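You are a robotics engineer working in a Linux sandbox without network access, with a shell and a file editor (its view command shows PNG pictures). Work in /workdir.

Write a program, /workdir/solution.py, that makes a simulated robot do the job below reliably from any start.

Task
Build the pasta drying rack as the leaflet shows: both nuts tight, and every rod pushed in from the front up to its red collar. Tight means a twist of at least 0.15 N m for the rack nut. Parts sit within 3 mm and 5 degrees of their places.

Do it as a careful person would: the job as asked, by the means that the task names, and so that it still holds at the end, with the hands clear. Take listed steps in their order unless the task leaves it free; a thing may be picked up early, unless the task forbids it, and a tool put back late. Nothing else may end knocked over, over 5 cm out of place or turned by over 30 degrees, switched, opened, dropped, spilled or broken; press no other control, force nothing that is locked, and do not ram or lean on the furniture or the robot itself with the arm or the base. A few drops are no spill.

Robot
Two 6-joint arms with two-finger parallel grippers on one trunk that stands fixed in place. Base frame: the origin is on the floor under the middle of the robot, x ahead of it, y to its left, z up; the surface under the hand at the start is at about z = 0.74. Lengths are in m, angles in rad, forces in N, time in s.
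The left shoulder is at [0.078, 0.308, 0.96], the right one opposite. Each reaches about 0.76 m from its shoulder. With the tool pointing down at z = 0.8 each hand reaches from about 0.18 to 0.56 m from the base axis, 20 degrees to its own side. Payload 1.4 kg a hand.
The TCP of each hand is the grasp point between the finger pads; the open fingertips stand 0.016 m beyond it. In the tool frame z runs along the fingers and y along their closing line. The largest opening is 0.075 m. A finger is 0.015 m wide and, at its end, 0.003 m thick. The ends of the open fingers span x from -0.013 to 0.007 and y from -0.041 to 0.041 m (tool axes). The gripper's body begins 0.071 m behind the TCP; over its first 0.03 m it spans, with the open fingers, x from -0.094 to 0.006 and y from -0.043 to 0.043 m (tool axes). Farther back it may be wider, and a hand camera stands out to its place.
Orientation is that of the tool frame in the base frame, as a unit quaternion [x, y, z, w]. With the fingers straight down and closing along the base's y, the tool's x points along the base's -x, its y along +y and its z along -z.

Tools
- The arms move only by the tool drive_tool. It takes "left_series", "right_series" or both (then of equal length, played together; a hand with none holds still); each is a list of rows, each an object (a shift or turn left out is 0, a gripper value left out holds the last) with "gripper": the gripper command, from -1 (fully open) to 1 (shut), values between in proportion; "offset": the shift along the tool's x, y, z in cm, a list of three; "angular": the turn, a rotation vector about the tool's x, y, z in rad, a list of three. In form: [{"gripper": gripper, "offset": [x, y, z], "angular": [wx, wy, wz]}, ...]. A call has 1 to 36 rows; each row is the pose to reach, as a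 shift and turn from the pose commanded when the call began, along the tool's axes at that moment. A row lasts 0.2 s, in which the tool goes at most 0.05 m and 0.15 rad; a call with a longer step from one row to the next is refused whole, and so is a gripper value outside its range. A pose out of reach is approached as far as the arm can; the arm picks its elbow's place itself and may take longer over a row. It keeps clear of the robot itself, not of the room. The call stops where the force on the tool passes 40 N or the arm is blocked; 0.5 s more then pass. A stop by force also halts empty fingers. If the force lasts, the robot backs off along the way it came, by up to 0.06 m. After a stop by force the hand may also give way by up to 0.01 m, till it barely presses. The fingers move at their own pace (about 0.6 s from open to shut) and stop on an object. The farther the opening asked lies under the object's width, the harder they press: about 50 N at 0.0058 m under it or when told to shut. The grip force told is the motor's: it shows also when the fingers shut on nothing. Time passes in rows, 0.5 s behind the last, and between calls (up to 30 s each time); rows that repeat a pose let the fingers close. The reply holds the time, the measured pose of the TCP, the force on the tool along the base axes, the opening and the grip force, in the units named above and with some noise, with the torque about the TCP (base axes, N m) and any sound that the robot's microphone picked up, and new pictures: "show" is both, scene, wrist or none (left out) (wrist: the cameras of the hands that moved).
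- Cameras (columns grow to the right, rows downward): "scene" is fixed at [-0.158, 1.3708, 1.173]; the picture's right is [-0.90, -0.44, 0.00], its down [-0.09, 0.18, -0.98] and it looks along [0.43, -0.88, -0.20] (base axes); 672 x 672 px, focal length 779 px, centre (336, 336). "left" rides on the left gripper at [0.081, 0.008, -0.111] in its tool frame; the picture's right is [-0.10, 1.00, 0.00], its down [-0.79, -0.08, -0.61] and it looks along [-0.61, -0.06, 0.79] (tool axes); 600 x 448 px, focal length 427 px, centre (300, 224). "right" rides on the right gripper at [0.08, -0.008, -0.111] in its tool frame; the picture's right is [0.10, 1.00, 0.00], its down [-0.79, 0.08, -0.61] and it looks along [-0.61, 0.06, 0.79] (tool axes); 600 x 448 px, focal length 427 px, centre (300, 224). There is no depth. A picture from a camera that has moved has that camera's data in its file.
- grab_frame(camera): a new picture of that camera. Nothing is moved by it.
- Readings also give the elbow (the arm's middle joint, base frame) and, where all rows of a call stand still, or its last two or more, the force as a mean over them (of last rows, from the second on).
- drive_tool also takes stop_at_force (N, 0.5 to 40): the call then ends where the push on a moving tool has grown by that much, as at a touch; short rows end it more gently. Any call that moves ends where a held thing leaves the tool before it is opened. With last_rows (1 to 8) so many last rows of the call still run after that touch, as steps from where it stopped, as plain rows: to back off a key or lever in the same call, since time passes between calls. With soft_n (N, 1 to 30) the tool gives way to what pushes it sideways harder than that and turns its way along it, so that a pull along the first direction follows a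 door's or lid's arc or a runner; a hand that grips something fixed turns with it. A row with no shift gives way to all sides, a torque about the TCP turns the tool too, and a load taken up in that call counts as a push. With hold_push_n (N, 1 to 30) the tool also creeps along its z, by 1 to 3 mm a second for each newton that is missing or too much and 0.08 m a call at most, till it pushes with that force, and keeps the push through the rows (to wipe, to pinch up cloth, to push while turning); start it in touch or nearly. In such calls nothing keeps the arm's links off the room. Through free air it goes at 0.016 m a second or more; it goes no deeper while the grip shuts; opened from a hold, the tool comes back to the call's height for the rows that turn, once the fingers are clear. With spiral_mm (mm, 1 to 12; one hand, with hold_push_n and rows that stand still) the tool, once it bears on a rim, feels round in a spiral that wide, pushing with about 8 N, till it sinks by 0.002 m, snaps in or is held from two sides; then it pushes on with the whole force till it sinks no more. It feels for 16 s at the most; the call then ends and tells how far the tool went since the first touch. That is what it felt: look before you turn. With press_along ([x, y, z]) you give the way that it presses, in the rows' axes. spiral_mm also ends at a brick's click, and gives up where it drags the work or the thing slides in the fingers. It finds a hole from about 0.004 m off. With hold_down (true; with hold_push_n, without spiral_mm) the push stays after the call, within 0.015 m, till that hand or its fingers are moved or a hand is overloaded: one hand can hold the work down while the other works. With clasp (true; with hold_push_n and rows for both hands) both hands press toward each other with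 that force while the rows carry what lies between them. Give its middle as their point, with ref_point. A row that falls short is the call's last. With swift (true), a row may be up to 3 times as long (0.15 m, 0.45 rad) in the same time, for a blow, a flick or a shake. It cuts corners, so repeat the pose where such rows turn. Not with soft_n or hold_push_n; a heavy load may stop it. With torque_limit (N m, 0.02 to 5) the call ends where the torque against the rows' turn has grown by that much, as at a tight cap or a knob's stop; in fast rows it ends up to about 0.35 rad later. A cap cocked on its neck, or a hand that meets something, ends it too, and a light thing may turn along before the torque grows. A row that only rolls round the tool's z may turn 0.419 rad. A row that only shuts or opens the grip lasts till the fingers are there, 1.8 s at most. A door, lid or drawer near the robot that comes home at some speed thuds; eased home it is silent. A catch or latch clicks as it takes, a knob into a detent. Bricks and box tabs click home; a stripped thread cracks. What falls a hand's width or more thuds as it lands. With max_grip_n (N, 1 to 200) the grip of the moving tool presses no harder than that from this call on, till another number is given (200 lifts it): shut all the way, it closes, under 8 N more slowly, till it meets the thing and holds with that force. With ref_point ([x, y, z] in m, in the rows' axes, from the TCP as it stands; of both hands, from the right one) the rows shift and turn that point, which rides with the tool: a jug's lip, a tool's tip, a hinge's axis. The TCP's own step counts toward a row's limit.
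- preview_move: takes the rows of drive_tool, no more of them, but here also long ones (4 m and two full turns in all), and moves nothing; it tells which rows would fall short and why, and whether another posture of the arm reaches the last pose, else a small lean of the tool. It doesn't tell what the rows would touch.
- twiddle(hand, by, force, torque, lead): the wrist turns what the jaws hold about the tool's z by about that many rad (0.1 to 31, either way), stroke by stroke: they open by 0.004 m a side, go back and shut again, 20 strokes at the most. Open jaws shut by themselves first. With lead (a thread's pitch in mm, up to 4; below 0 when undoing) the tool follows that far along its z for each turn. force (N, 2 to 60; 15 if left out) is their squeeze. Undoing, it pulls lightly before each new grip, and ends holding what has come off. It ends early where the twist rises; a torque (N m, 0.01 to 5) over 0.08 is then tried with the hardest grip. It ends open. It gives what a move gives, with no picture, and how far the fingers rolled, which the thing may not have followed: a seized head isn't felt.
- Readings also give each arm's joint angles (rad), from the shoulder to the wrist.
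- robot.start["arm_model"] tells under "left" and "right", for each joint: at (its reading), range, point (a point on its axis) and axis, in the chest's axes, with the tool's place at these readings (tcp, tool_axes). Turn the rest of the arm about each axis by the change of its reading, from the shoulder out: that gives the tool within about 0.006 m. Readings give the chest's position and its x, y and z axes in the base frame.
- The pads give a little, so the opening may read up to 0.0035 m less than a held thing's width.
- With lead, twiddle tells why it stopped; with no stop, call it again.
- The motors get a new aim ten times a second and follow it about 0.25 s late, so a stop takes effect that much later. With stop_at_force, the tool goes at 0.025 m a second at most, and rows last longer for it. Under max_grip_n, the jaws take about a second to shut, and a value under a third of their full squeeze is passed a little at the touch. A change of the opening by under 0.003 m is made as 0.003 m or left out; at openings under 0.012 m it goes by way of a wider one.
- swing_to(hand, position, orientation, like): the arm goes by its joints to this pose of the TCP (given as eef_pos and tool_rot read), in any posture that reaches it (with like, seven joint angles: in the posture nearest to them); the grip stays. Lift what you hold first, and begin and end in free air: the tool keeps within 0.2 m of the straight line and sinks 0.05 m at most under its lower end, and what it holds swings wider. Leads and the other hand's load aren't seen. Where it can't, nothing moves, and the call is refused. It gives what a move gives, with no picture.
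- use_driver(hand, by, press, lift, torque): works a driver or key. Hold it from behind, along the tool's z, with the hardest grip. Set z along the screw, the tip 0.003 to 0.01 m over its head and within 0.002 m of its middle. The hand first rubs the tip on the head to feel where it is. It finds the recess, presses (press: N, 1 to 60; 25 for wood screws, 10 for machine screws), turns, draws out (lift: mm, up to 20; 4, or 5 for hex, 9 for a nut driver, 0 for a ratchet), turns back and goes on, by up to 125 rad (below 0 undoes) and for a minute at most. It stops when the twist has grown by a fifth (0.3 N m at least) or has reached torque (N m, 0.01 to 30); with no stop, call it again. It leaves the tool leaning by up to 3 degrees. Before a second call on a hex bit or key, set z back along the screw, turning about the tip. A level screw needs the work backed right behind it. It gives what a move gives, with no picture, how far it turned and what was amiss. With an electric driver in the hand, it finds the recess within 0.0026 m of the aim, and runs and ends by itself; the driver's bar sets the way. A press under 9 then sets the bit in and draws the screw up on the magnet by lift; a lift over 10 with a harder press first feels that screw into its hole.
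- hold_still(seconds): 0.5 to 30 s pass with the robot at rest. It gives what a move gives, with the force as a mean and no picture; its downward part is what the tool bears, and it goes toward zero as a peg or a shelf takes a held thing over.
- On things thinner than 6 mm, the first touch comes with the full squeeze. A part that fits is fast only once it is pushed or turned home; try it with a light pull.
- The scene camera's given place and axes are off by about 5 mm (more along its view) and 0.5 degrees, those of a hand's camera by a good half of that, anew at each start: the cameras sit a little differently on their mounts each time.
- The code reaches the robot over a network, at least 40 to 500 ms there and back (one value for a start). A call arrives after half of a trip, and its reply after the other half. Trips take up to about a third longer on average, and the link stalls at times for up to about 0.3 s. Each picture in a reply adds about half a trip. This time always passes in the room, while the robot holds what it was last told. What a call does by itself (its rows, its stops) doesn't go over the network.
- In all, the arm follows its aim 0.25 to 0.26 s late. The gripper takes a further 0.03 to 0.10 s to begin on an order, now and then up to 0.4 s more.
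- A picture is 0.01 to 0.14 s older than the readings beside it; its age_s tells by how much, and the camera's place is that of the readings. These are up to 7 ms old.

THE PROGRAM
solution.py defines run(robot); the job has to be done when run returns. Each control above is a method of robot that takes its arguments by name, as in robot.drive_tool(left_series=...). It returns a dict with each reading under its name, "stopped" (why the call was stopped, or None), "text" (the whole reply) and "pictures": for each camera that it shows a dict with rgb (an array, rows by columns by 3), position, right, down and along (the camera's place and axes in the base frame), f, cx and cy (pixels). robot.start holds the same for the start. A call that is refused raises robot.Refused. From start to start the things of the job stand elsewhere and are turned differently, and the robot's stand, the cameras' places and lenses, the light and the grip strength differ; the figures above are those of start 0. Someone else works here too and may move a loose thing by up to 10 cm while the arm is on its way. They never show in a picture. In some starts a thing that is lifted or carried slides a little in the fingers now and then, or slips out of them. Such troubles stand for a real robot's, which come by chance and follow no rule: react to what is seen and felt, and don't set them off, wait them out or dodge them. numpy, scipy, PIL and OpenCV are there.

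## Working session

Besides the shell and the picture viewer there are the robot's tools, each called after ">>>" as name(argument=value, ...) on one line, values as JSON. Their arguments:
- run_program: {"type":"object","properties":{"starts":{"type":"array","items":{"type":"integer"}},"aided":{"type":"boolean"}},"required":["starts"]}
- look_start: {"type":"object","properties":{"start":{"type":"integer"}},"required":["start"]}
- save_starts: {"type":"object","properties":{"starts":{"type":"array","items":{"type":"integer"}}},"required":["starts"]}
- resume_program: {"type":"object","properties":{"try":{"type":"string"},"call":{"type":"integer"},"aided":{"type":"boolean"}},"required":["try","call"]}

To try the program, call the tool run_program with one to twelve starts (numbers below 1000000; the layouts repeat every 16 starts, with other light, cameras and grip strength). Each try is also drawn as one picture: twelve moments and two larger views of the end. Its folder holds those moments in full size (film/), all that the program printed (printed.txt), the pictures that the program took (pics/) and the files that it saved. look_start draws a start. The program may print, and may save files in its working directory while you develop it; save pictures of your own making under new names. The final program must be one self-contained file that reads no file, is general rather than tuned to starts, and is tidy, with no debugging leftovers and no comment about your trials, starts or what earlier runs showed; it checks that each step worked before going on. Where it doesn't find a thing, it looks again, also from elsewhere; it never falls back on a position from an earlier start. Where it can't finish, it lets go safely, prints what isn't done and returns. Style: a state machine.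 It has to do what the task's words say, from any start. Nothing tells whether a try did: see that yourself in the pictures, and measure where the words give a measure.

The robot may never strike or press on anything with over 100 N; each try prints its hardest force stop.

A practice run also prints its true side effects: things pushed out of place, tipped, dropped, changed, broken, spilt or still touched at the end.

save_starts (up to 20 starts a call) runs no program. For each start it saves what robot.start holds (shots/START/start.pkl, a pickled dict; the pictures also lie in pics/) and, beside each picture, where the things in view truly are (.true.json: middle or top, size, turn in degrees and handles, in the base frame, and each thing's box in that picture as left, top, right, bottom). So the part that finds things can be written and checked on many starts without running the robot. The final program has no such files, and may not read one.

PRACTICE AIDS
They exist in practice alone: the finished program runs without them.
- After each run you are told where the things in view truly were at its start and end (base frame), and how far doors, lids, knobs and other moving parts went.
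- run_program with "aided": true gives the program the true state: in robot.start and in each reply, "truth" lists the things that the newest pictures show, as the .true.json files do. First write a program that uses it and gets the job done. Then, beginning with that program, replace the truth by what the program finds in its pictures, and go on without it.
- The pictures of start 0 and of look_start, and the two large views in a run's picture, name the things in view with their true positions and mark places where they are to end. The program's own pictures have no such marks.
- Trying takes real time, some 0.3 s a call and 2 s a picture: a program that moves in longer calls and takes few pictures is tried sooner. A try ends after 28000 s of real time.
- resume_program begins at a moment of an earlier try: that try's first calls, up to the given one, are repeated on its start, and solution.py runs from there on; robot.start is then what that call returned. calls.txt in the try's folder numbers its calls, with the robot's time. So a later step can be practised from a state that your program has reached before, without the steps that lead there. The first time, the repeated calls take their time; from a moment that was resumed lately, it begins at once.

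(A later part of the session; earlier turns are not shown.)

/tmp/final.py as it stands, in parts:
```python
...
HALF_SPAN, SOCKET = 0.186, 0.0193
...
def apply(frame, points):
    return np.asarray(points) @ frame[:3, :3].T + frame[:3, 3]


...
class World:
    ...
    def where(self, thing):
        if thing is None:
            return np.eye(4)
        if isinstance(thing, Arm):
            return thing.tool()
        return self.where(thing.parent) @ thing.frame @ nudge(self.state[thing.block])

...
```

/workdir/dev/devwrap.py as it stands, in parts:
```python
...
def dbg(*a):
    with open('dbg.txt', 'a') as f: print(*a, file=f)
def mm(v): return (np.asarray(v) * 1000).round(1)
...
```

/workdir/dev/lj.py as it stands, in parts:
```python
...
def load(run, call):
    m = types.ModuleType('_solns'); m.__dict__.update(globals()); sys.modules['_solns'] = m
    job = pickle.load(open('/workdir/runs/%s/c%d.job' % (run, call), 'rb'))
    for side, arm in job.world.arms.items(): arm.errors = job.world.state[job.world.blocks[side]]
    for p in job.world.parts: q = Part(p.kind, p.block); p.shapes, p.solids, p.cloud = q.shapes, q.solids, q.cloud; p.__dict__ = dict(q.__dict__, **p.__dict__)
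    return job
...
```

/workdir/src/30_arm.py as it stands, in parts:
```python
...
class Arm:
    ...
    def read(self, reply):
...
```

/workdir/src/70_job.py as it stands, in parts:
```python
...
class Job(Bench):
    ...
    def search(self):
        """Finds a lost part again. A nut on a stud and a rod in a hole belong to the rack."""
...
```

```bash
cd /workdir; cat > /tmp/t6.py <<'EOF'
import glob, re, numpy as np
rows = []
for f in sorted(glob.glob('runs/0[23]*/dbg.txt')):
    seq = None
    def flush():
        if seq and len(seq) > 2:
            a, b = seq[0], seq[-1]
            print(f[5:17], len(seq), 'first', a[0], 'last', b[0], 'dpos', (b[2] - a[2]).round(1), 'esttilt %.0f true %d' % (np.hypot(*b[3][:2]), b[1]), 'R' * rec)
    rec = 0
    for l in open(f):
        if l.startswith('grasp nut'): flush(); seq = []; rec = 0
        if 'recovered nut' in l: rec += 1
        m = re.search(r'held nut est-true \[(.*?)\] true \[.*?\] \S+ (\d+) inhand \[(.*?)\] \[(.*?)\]', l)
        if m and seq is not None: seq.append((np.array(m[1].split(), float), int(m[2]), np.array(m[3].split(), float), np.array(m[4].split(), float)))
    flush()
EOF
python3 /tmp/t6.py | cut -c1-130
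```

```text
021_start34/ 7 first [-1.5  0.9 -0.5] last [-1.   1.7  1.9] dpos [-0.4 -0.1 -1.8] esttilt 2 true 1 R
021_start34/ 6 first [-1.  -3.5  1.1] last [-1.8 -2.7  1.4] dpos [-0.2 -0.1  0.4] esttilt 0 true 0 
021_start37/ 6 first [-0.6  0.7 -0.3] last [0.1 1.4 0.8] dpos [ 0.1 -0.1 -0.4] esttilt 0 true 1 
021_start37/ 7 first [ 0.8 -0.4  0.1] last [0.9 0.7 1.3] dpos [ 0.5 -0.1 -0.1] esttilt 2 true 2 R
024_start48/ 6 first [-1.2 -0.9  0.7] last [-1.3 -0.1  1.2] dpos [ 0.  -0.1  0.2] esttilt 1 true 1 
024_start48/ 7 first [-0.  -1.4 -0.4] last [-0.3 -1.2  0.6] dpos [-1.8  0.6  0.5] esttilt 13 true 13 R
024_start49/ 6 first [-0.7 -0.4  0.3] last [-2.  -0.2  1.1] dpos [-0.3  0.   0.3] esttilt 1 true 2 
024_start49/ 7 first [-2.  -1.7 -0.1] last [-0.3 -1.   0.5] dpos [0.4 0.2 0.2] esttilt 0 true 0 
024_start51/ 6 first [-3.3 -0.6  0.2] last [-1.5  0.4  0. ] dpos [-0.6 -0.1  1.4] esttilt 0 true 1 
024_start51/ 6 first [ 0.9 -2.5  0.6] last [-0.1 -0.3  0.6] dpos [-0.6  0.1  1.1] esttilt 0 true 1 
024_start53/ 6 first [-3.6  0.7  0. ] last [-1.9  0.4  1.5] dpos [ 0.5  0.  -1. ] esttilt 0 true 0 
024_start53/ 6 first [-0.2 -2.3 -0.2] last [-0.7 -1.3  1.3] dpos [ 0.1 -0.1 -0.2] esttilt 0 true 0 
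024_start57/ 7 first [-0.9  0.8 -0.4] last [-1.5  0.   1.6] dpos [ 0.  -0.2 -0.9] esttilt 1 true 1 
024_start57/ 7 first [-0.7 -2.5  0.6] last [ 0.6 -1.1  0.4] dpos [-0.3  0.   0.4] esttilt 0 true 0 
024_start58/ 6 first [-2.8  0.8  1.4] last [-1.4  0.3  2.1] dpos [ 0.  -0.4 -0.2] esttilt 0 true 0 
024_start58/ 6 first [-2.8 -0.4  0.6] last [-2.3 -1.2  0.9] dpos [ 0.1 -0.1 -0.3] esttilt 0 true 1 
024_start60/ 6 first [-0.3  0.2 -0.3] last [-1.   0.7  1.6] dpos [ 0.  -0.1 -0.1] esttilt 1 true 1 
024_start60/ 6 first [ 0.3  0.3 -0.9] last [-0.5 -0.9  1.5] dpos [ 0.4 -0.1 -1.3] esttilt 1 true 1 R
024_start61/ 6 first [-3.1 -1.2 -0.3] last [-2.9 -0.2  1.3] dpos [ 0.3  0.2 -2. ] esttilt 0 true 0 
024_start61/ 6 first [ 1.1 -2.1  0. ] last [-0.8  0.5  1.1] dpos [ 0.7 -0.1 -1.6] esttilt 0 true 0 R
024_start62/ 6 first [-1.8  2.4 -0.1] last [ 0.1 -0.3  1. ] dpos [-0.2  0.   0.1] esttilt 1 true 0 
024_start62/ 6 first [-1.7 -0.7  0.4] last [-1.  -0.7  1.5] dpos [-0.7  0.1  0.9] esttilt 0 true 0 
024_start63/ 11 first [-0.1  1.   0.4] last [-0.7 -0.1 -0.6] dpos [1.2 0.1 0.6] esttilt 11 true 11 R
024_start63/ 19 first [-0.4 -0.3 -0. ] last [ 1.  -0.9  1. ] dpos [ 1.9 -0.4 -1.4] esttilt 9 true 9 R
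027_start74/ 6 first [-0.   2.4 -0.4] last [0.4 1.5 1.8] dpos [-0.1 -0.6 -0.8] esttilt 0 true 0 
027_start74/ 6 first [-2.  -0.9  1.1] last [-1.7 -0.5  0.8] dpos [-0.4  0.   0.4] esttilt 0 true 1 
027_start75/ 12 first [-1.6 -0.1  0.6] last [-1.8  1.6  0.5] dpos [ 2.5 -0.2  1. ] esttilt 11 true 9 R
027_start75/ 6 first [ 1.6 -2.1  0.6] last [ 1.6 -1.5  0.4] dpos [-0.5  0.   0.7] esttilt 0 true 1 
027_start76/ 6 first [-0.9  1.6 -0.3] last [-1.6 -0.8  1.1] dpos [ 1.5  0.2 -3. ] esttilt 1 true 1 
027_start77/ 6 first [-4.  -1.1 -1.2] last [-3.3  1.3  1.3] dpos [ 0.5  0.  -1.4] esttilt 0 true 1 
027_start77/ 7 first [ 1.3 -2.2 -0.1] last [-0.2 -0.1  1.3] dpos [ 0.5  0.  -0.8] esttilt 0 true 0 
027_start78/ 6 first [0.2 2.4 0.3] last [ 0.2 -0.1  0.7] dpos [ 0.3 -0.3 -0.3] esttilt 1 true 0 
027_start78/ 7 first [-3.2  0.1 -0.2] last [-1.6 -0.8  1.2] dpos [-0.2  0.   0.2] esttilt 0 true 1 
027_start79/ 6 first [-4.2 -0.1  1.5] last [-2.6 -0.1  0.8] dpos [-0.9 -0.3  1.2] esttilt 1 true 1 
027_start79/ 6 first [ 1.2 -2.2  1. ] last [2.1 0.9 1.5] dpos [ 0.2 -0.1  0.3] esttilt 3 true 3 R
027_start80/ 6 first [-1.7  0.5  0.2] last [-1.1  0.1  1.4] dpos [ 0.2  0.1 -0.7] esttilt 0 true 0 
027_start80/ 6 first [ 0.3 -1.  -0.2] last [ 1.3 -1.5  1.6] dpos [ 0.9  0.1 -1.8] esttilt 0 true 0 
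027_start82/ 6 first [1.  1.  1.2] last [0.3 0.1 1.3] dpos [-0.2 -0.2  0.5] esttilt 1 true 1 
027_start82/ 19 first [-2.7  0.3 -0.2] last [-3.6 -0.9  0.4] dpos [-0.6  0.   0.1] esttilt 1 true 1 
027_start83/ 6 first [-2.7 -0.4 -0.5] last [-2.8  1.3  0.3] dpos [-0.1 -0.1  0.3] esttilt 1 true 1 
027_start83/ 6 first [ 0.  -3.2  0.4] last [ 0.2 -0.8  0.7] dpos [-0.1 -0.1  0.1] esttilt 0 true 0 
027_start85/ 6 first [-1.6  0.3  0. ] last [-0.4  0.   0.3] dpos [ 0.6 -0.1 -1. ] esttilt 0 true 0 
027_start85/ 6 first [-1.7 -0.  -0.1] last [-2.2 -0.1  1.1] dpos [ 0.1  0.  -0.5] esttilt 0 true 0 
027_start87/ 14 first [ 1.2 -0.1  1.1] last [ 9.6 37.5  1.6] dpos [ 0.1 -0.1 -0.7] esttilt 2 true 1 
027_start87/ 25 first [ 8.8 36.5  0.5] last [ 7.2 38.3  0.2] dpos [ 1.  -0.1 -0.6] esttilt 1 true 1 
027_start87/ 27 first [ 3.1 35.6 -0.4] last [ 5.  36.5  0.5] dpos [0.4 0.  0. ] esttilt 1 true 0 
027_start87/ 25 first [ 5.9 35.7  0.1] last [ 6.6 35.8  0.1] dpos [ 0.7  0.  -1.2] esttilt 1 true 2 
027_start87/ 13 first [ 6.1 36.8  0.4] last [ 6.7 35.2  0.2] dpos [ 0.1 -0.1  0. ] esttilt 0 true 0 
030_start103 6 first [-1.9  0.1  0.1] last [-2.3 -0.1  0.5] dpos [ 0.6  0.  -0.9] esttilt 1 true 0 
030_start103 11 first [ 1.4 -2.4  0.2] last [ 0.2 -3.1  3.6] dpos [ 1.8 -0.3 -3.6] esttilt 0 true 1 R
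030_start92/ 11 first [-1.8  0.4  4. ] last [-2.8 -0.2  5.5] dpos [ 0.6  0.2 -0.6] esttilt 1 true 0 
030_start97/ 6 first [-1.4  0.9  1.5] last [-2.1 -1.1  1.9] dpos [-0.4 -0.2  0.1] esttilt 2 true 2 R
030_start97/ 8 first [ 0.3 -3.2  0.6] last [-0.8 -0.3  0.5] dpos [-1.7  0.1  1.5] esttilt 0 true 1 RR
030_start98/ 6 first [-5.4 -1.  -0.1] last [-3.4  0.6  2. ] dpos [-0.2 -0.1  0.2] esttilt 0 true 1 
030_start98/ 6 first [ 2.7 -3.1  0.7] last [ 1.3 -1.2  1.3] dpos [-0.3  0.1 -0.4] esttilt 0 true 0 R
033_start92/ 10 first [-2.8 -0.6  0. ] last [-3.2 -0.6  1.8] dpos [ 1.1  0.2 -2. ] esttilt 0 true 3 
033_start92/ 4 first [ 1.4 -2.6  0.5] last [-0.6 -1.2  0.9] dpos [ 1.2  0.  -1. ] esttilt 0 true 0 
033_start92/ 10 first [-1.5 -2.3  0.7] last [ 0.7 -0.2  1.3] dpos [-0.2 -0.1  0.3] esttilt 1 true 1 
034_start101 10 first [ 0.8 -1.4 -0.1] last [-2.5  1.   1.8] dpos [-0.3 -0.2  0. ] esttilt 1 true 1 
034_start101 8 first [ 0.9 -2.1 -0.2] last [ 0.6 -2.3  1.1] dpos [ 0.5 -0.1 -1.2] esttilt 0 true 0 
034_start102 15 first [-0.7  0.9  0.2] last [1.4 0.3 1.2] dpos [-0.3 -0.3  0.3] esttilt 1 true 2 
034_start102 10 first [-3.7  0.4  0.9] last [-3.2 -1.2  0.8] dpos [-0.1  0.   0.1] esttilt 0 true 0 
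034_start104 10 first [-1.5 -0.2  0.1] last [-1.5  0.   0.7] dpos [ 0.2  0.  -0.1] esttilt 0 true 0 
034_start104 10 first [ 0.7 -1.4 -0.5] last [-0.8 -1.6  1.2] dpos [ 0.3 -0.1 -0.8] esttilt 0 true 1 
034_start106 12 first [-1.5  0.3 -0.2] last [-0.9 -0.7  1.3] dpos [ 0.3  0.  -0.8] esttilt 1 true 1 
034_start106 10 first [-2.5 -1.4 -0. ] last [-1.4 -1.7  0.9] dpos [ 0.1  0.  -0.6] esttilt 0 true 0 
034_start107 6 first [-2.4 -1.   0.3] last [-2.3 -0.3  1.3] dpos [ 0.2 -0.1 -0.2] esttilt 1 true 0 
034_start107 10 first [ 0.5 -2.2  0.7] last [ 1.2 -1.2  0.8] dpos [-0.7  0.1  0.9] esttilt 0 true 1 
034_start109 10 first [-2.  -0.4 -0.3] last [-2.5  2.2  0.2] dpos [ 2.3  0.7 -0.9] esttilt 12 true 12 RR
034_start109 8 first [ 1.3 -1.3  0.1] last [-0.1  0.4  1.1] dpos [ 0.  -0.1 -0.2] esttilt 0 true 1 
034_start110 8 first [-0.5  3.  -0.4] last [-0.5  1.8  1.9] dpos [ 0.2  0.  -0.1] esttilt 1 true 1 R
034_start110 7 first [-3.1 -0.2 -0. ] last [-1.9 -2.   0.8] dpos [ 0.6  0.  -0.8] esttilt 0 true 1 
034_start111 7 first [-1.4  0.6  0.3] last [-2.   0.2  1. ] dpos [ 0.1 -0.2 -0.4] esttilt 0 true 0 
034_start111 13 first [-0.9 -2.4  1.3] last [1.7 0.5 1.4] dpos [-1.2 -0.3  1.3] esttilt 4 true 6 RR
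034_start96/ 10 first [-1.7  0.8 -0.9] last [-2.   0.3  1.8] dpos [ 0.8  0.1 -1.4] esttilt 0 true 0 
034_start96/ 10 first [ 0.8 -1.5  0.4] last [-0.2 -0.8  1.7] dpos [ 0.6 -0.1 -1.1] esttilt 0 true 0 
034_start99/ 6 first [-2.5  0.1  0.7] last [-2.   0.3  0.9] dpos [-0.5 -0.2  0.9] esttilt 0 true 0 
034_start99/ 10 first [-0.2 -0.9  0.3] last [-0.2 -0.8  1.2] dpos [-0.7 -0.2  0.6] esttilt 0 true 2 
```

```bash
cd /workdir; cat > /tmp/t7.py <<'EOF'
import glob, re, numpy as np, collections
out = collections.defaultdict(list)
for f in sorted(glob.glob('runs/03[46]_*/dbg.txt') + glob.glob('runs/040_*/dbg.txt')):
    last = None
    for l in open(f):
        if l.startswith('  pic'): last = l
        m = re.match(r'line up (\w+)', l)
        if m and m[1] in ('beam', 'rod', 'nut'):
            t = re.search(r' %s:(\S+)' % m[1], last)
            if not t: out[m[1], 'none'].append(f[5:17]); continue
            ts = [tuple(map(int, x.split('/'))) for x in t[1].split(',')]
            if len(ts) > 1: continue
            a, b, c = ts[0]
            out[m[1], 'all'].append(1)
            if b <= 12: out[m[1], 'small'].append(1)
            if a < 0.4 * b: out[m[1], 'bad'].append((f[5:17], ts[0]))
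for k, v in out.items(): print(k, len(v), v if k[1] == 'bad' else '')
EOF
python3 /tmp/t7.py; for f in runs/040_*/dbg.txt; do grep -B1 "line up beam" $f | grep pic | sed -E 's/.*(beam:[0-9/]+).*/\1/' | tr '\n' ' '; echo; done
```

```text
('beam', 'all') 36 
('nut', 'all') 110 
('nut', 'small') 89 
('rod', 'all') 407 
('beam', 'small') 21 
('nut', 'bad') 1 [('036_start114', (2, 9, 9))]
('beam', 'bad') 2 [('036_start119', (0, 8, 8)), ('040_start147', (0, 7, 8))]
beam:43/46/49 beam:47/49/50 
beam:30/31/31 
beam:7/7/8 
beam:0/7/8 beam:8/8/8 
beam:8/8/8 
beam:11/11/12 
beam:5/8/8 
beam:5/5/8 
beam:35/35/35 
beam:41/43/43 
beam:6/7/8 
beam:44/48/48 
```

```bash
cd /workdir; cat > /tmp/t8.py <<'EOF'
exec(open('/workdir/dev/lj.py').read())
import re
job = load('040_start147', 259)
log = pickle.load(open('runs/040_start147/log.pkl', 'rb'))
for k in range(279, 298):
    n, kw, r = log[k]
    if 'left_joint angles' in r:
        for a in job.arms: a.read(r)
        T = job.world.where(job.beam)
        print(k, n, mm(apply(T, [(-HALF_SPAN, 0, 0), (HALF_SPAN, 0, 0)])[:, 2]), mm(job.beam.parent.opening), job.beam.parent.torque)
EOF
python3 /tmp/t8.py; grep -h -A12 "line up beam" runs/040_start14[4568]/dbg.txt | grep -E "feed|lowered" | cut -c1-40 | tr '\n' '|'
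```

```text
280 drive_tool [1010.3 1013. ] 23.8 [-0.05  0.04  0.01]
281 drive_tool [1009.2 1010.4] 23.8 [-0.05  0.08  0.01]
282 drive_tool [1007.4 1006.6] 23.8 [-0.07  0.1   0.03]
283 drive_tool [1007. 1009.] 23.8 [-0.24  0.09  0.01]
284 drive_tool [1007.1 1011.2] 23.8 [-0.22  0.09 -0.05]
285 drive_tool [1007.  1009.8] 23.8 [-0.22 -0.03  0.01]
286 drive_tool [1006.9 1009.8] 23.8 [-0.19 -0.08  0.03]
287 drive_tool [1006.4  995.5] 23.8 [-0.48 -0.03 -0.01]
288 drive_tool [1006.2  992.6] 23.8 [-0.68  0.1  -0.02]
289 drive_tool [1004.7  977.9] 24.0 [-0.97 -0.03 -0.07]
290 drive_tool [1003.1  970.6] 24.0 [-1.3   0.06 -0.06]
291 drive_tool [1001.9  970.1] 24.0 [-1.48  0.04  0.01]
292 drive_tool [998.3 947.2] 24.5 [-1.59 -0.02 -0.08]
293 drive_tool [993.  941.5] 25.3 [-1.82  0.02 -0.06]
294 drive_tool [992.4 939.7] 25.3 [-1.86 -0.03 -0.11]
295 drive_tool [1004.3  949.2] 24.0 [-0.56  0.02 -0.03]
296 drive_tool [998.7 948.1] 60.2 [ 0.01 -0.13  0.03]
297 drive_tool [992.8 917.3] 60.2 [-0.06  0.1   0.05]
   feed left 32.2 force 0.0 [ 2.4 -4.5 -|   feed left 25.7 force 0.0 [-1.   1.1  |   feed left 20.3 force 0.0 [ 0.1 -0.2  |   feed left 15.8 force 0.0 [ 1.5 -0.3 -|   feed left 10.5 force 0.0 [0.2 0.3 0. |   feed left 6.5 force 0.0 [-0.9 -0.9  1|   feed left 3.1 force 0.0 [0.  0.3 0.8]|   feed left 0.9 force 0.0 [-1.   0.3  0|   feed left 0.8 force 0.0 [ 0.8 -1.3 -1|   feed left 0.7 force 2.5 [ 0.8 -0.8  0|   feed left 0.4 force 5.0 [-0.8  0.5  4|lowered beam [0. 0. 0.] left 0.4 0.6|   feed left 32.3 force 0.0 [-2.1 -3.5 -|   feed left 26.6 force 0.0 [-0.3  0.8  |   feed left 19.3 force 0.0 [0.  0.9 1.5|   feed left 11.7 force 0.0 [0.8 0.2 1. |   feed left 5.7 force 0.0 [ 0.2 -0.1  1|   feed left 0.8 force 0.0 [-0.9 -0.6  1|   feed left 0.8 force 0.0 [-0.4 -1.5  0|   feed left -1.2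 force 2.5 [ 0.7 -0.2  |lowered beam [0. 0. 0.] left -1.2 1.2|   feed left 33.3 force 0.0 [-2.6  3.5  |   feed left 32.3 force 0.0 [-1.  -1.6  |   feed left 17.8 force 2.5 [ 1.  -0.7  |   feed left 3.9 force 2.5 [-1.7  1.4  1|   feed left -0.1 force 2.5 [-3.2  4.6  |lowered beam [0. 0. 0.] left -0.1 0.7|   feed left 31.7 force 0.0 [-1.5  1.9 -|   feed left 24.4 force 0.0 [-0.4  0.2  |   feed left 17.9 force 0.0 [-0.3  0.   |   feed left 11.6 force 0.0 [ 0.7 -0.2  |   feed left 5.8 force 0.0 [0.3 0.  1.8]|   feed left 1.0 force 0.0 [-1.3  0.3  1|   feed left 0.9 force 0.0 [-0.5 -0.8  1|   feed left -0.3 force 2.5 [0.7 0.4 2. |lowered beam [0. 0. 0.] left -0.3 1.2|
```

```bash
cd /workdir && wc -l src/*.py && cat dev/build.sh && grep -n "def recover" -A70 src/40_world.py
```

```text
   158 src/10_base.py
   248 src/20_vision.py
   331 src/30_arm.py
   363 src/40_world.py
   238 src/50_space.py
   610 src/60_skills.py
   628 src/70_job.py
  2576 total
#!/bin/bash
# build.sh final | dev [extra files]
cd /workdir
if [ "$1" = final ]; then python3 dev/final.py solution.py; else shift; cat src/*.py dev/devwrap.py "$@" > solution.py; fi
python3 -m py_compile solution.py && wc -l solution.py
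312:    def recover(self, picture, part):
313-        """Seeks a part that fits badly farther off, and moves it there if it then fits clearly better.
314-        For a held part, which may have turned and slid between the fingers, the other cameras have a say."""
315-        tallies = {picture: part.seen}
316-        for camera in self.casts if part.is_held() else ():
317-            if camera != picture.camera:
318-                other = self.look(camera)
319-                tallies[other] = part.seen
320-        frame, first, before = self.where(part), (part.frame, self.cover), sum(tallies.values(), UNSEEN)
321-
322-        def attempt(guess, spread):
323-            self.cover = first[1].copy()
324-            self.put(part, guess, spread, part.parent)
325-            self.cover = self.fit(list(tallies), [part], self.cover, False, worth=1 / len(tallies))
326-            self.absorb()
327-            self.loosen(part, spread / 4)
328-            change = difference(self.where(part), frame)
329-            cost = 200 * norm(change[:3]) + 10 * norm(change[3:]) - part.seen.score(1)
330-            return cost, part.frame, self.cover, part.seen
331-
332-        if part.is_held():
333-            tool, slip = part.parent.tool(), np.array([0.005, 0.0008, 0.005, 0.015, 0.07, 0.015])
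334-            attempts = [attempt(tool @ inverse(part.parent.grip.frame), slip / 2)]
335-            attempts += [attempt(turned(frame, angle * DEG * tool[:3, 1], tool[:3, 3]), slip)
336-                         for angle in (0, -12, 12, -26, 26, -45, 45)]
337-            middle = tool @ cheapest(attempts)[1]
338-            attempts += [attempt(shifted(middle, shift * middle[:3, LONG_AXIS[part.kind]]), slip / 2)
339-                         for shift in (-0.008, 0.008, -0.017, 0.017, -0.027, 0.027, -0.039, 0.039)]
340-        else:
341-            attempts = [attempt(frame, size * np.array([1, 1, 0, 0, 0, 10])) for size in (0.004, 0.01)]
342-        for cost, part.frame, self.cover, after in ranked(attempts):
343-            is_better = -cost > before.score(1) + 6 and after.matched > 1.08 * before.matched + 2
344-            if is_better and after.share() > 0.5 and not any(
345-                    tally.share() > 0.6 and self.tally(view, part).matched < 0.5 * tally.matched
346-                    for view, tally in tallies.items()):
347-                dbg('recovered', part.kind, mm(difference(self.where(part), frame)[:3]), dg(difference(self.where(part), frame)[3:]), tuple(after), 'from', tuple(before))
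348-                part.seen = after
349-                return
350-        (part.frame, self.cover), part.seen = first, before
351-
352-    def absorb(self):
353-        for part in self.known():
354-            part.frame = part.frame @ nudge(self.state[part.block])
355-            self.state[part.block] = 0
356-
357-    def trial(self, part, frame, spread, pictures):
358-        """The tally of a missing part that is fitted alone from a guessed pose, and the pose that it comes to."""
359-        self.put(part, frame, spread)
360-        self.fit(pictures, [part], self.cover, False)
361-        self.absorb()
362-        frame, part.frame = part.frame, None
363-        return part.seen, frame
```

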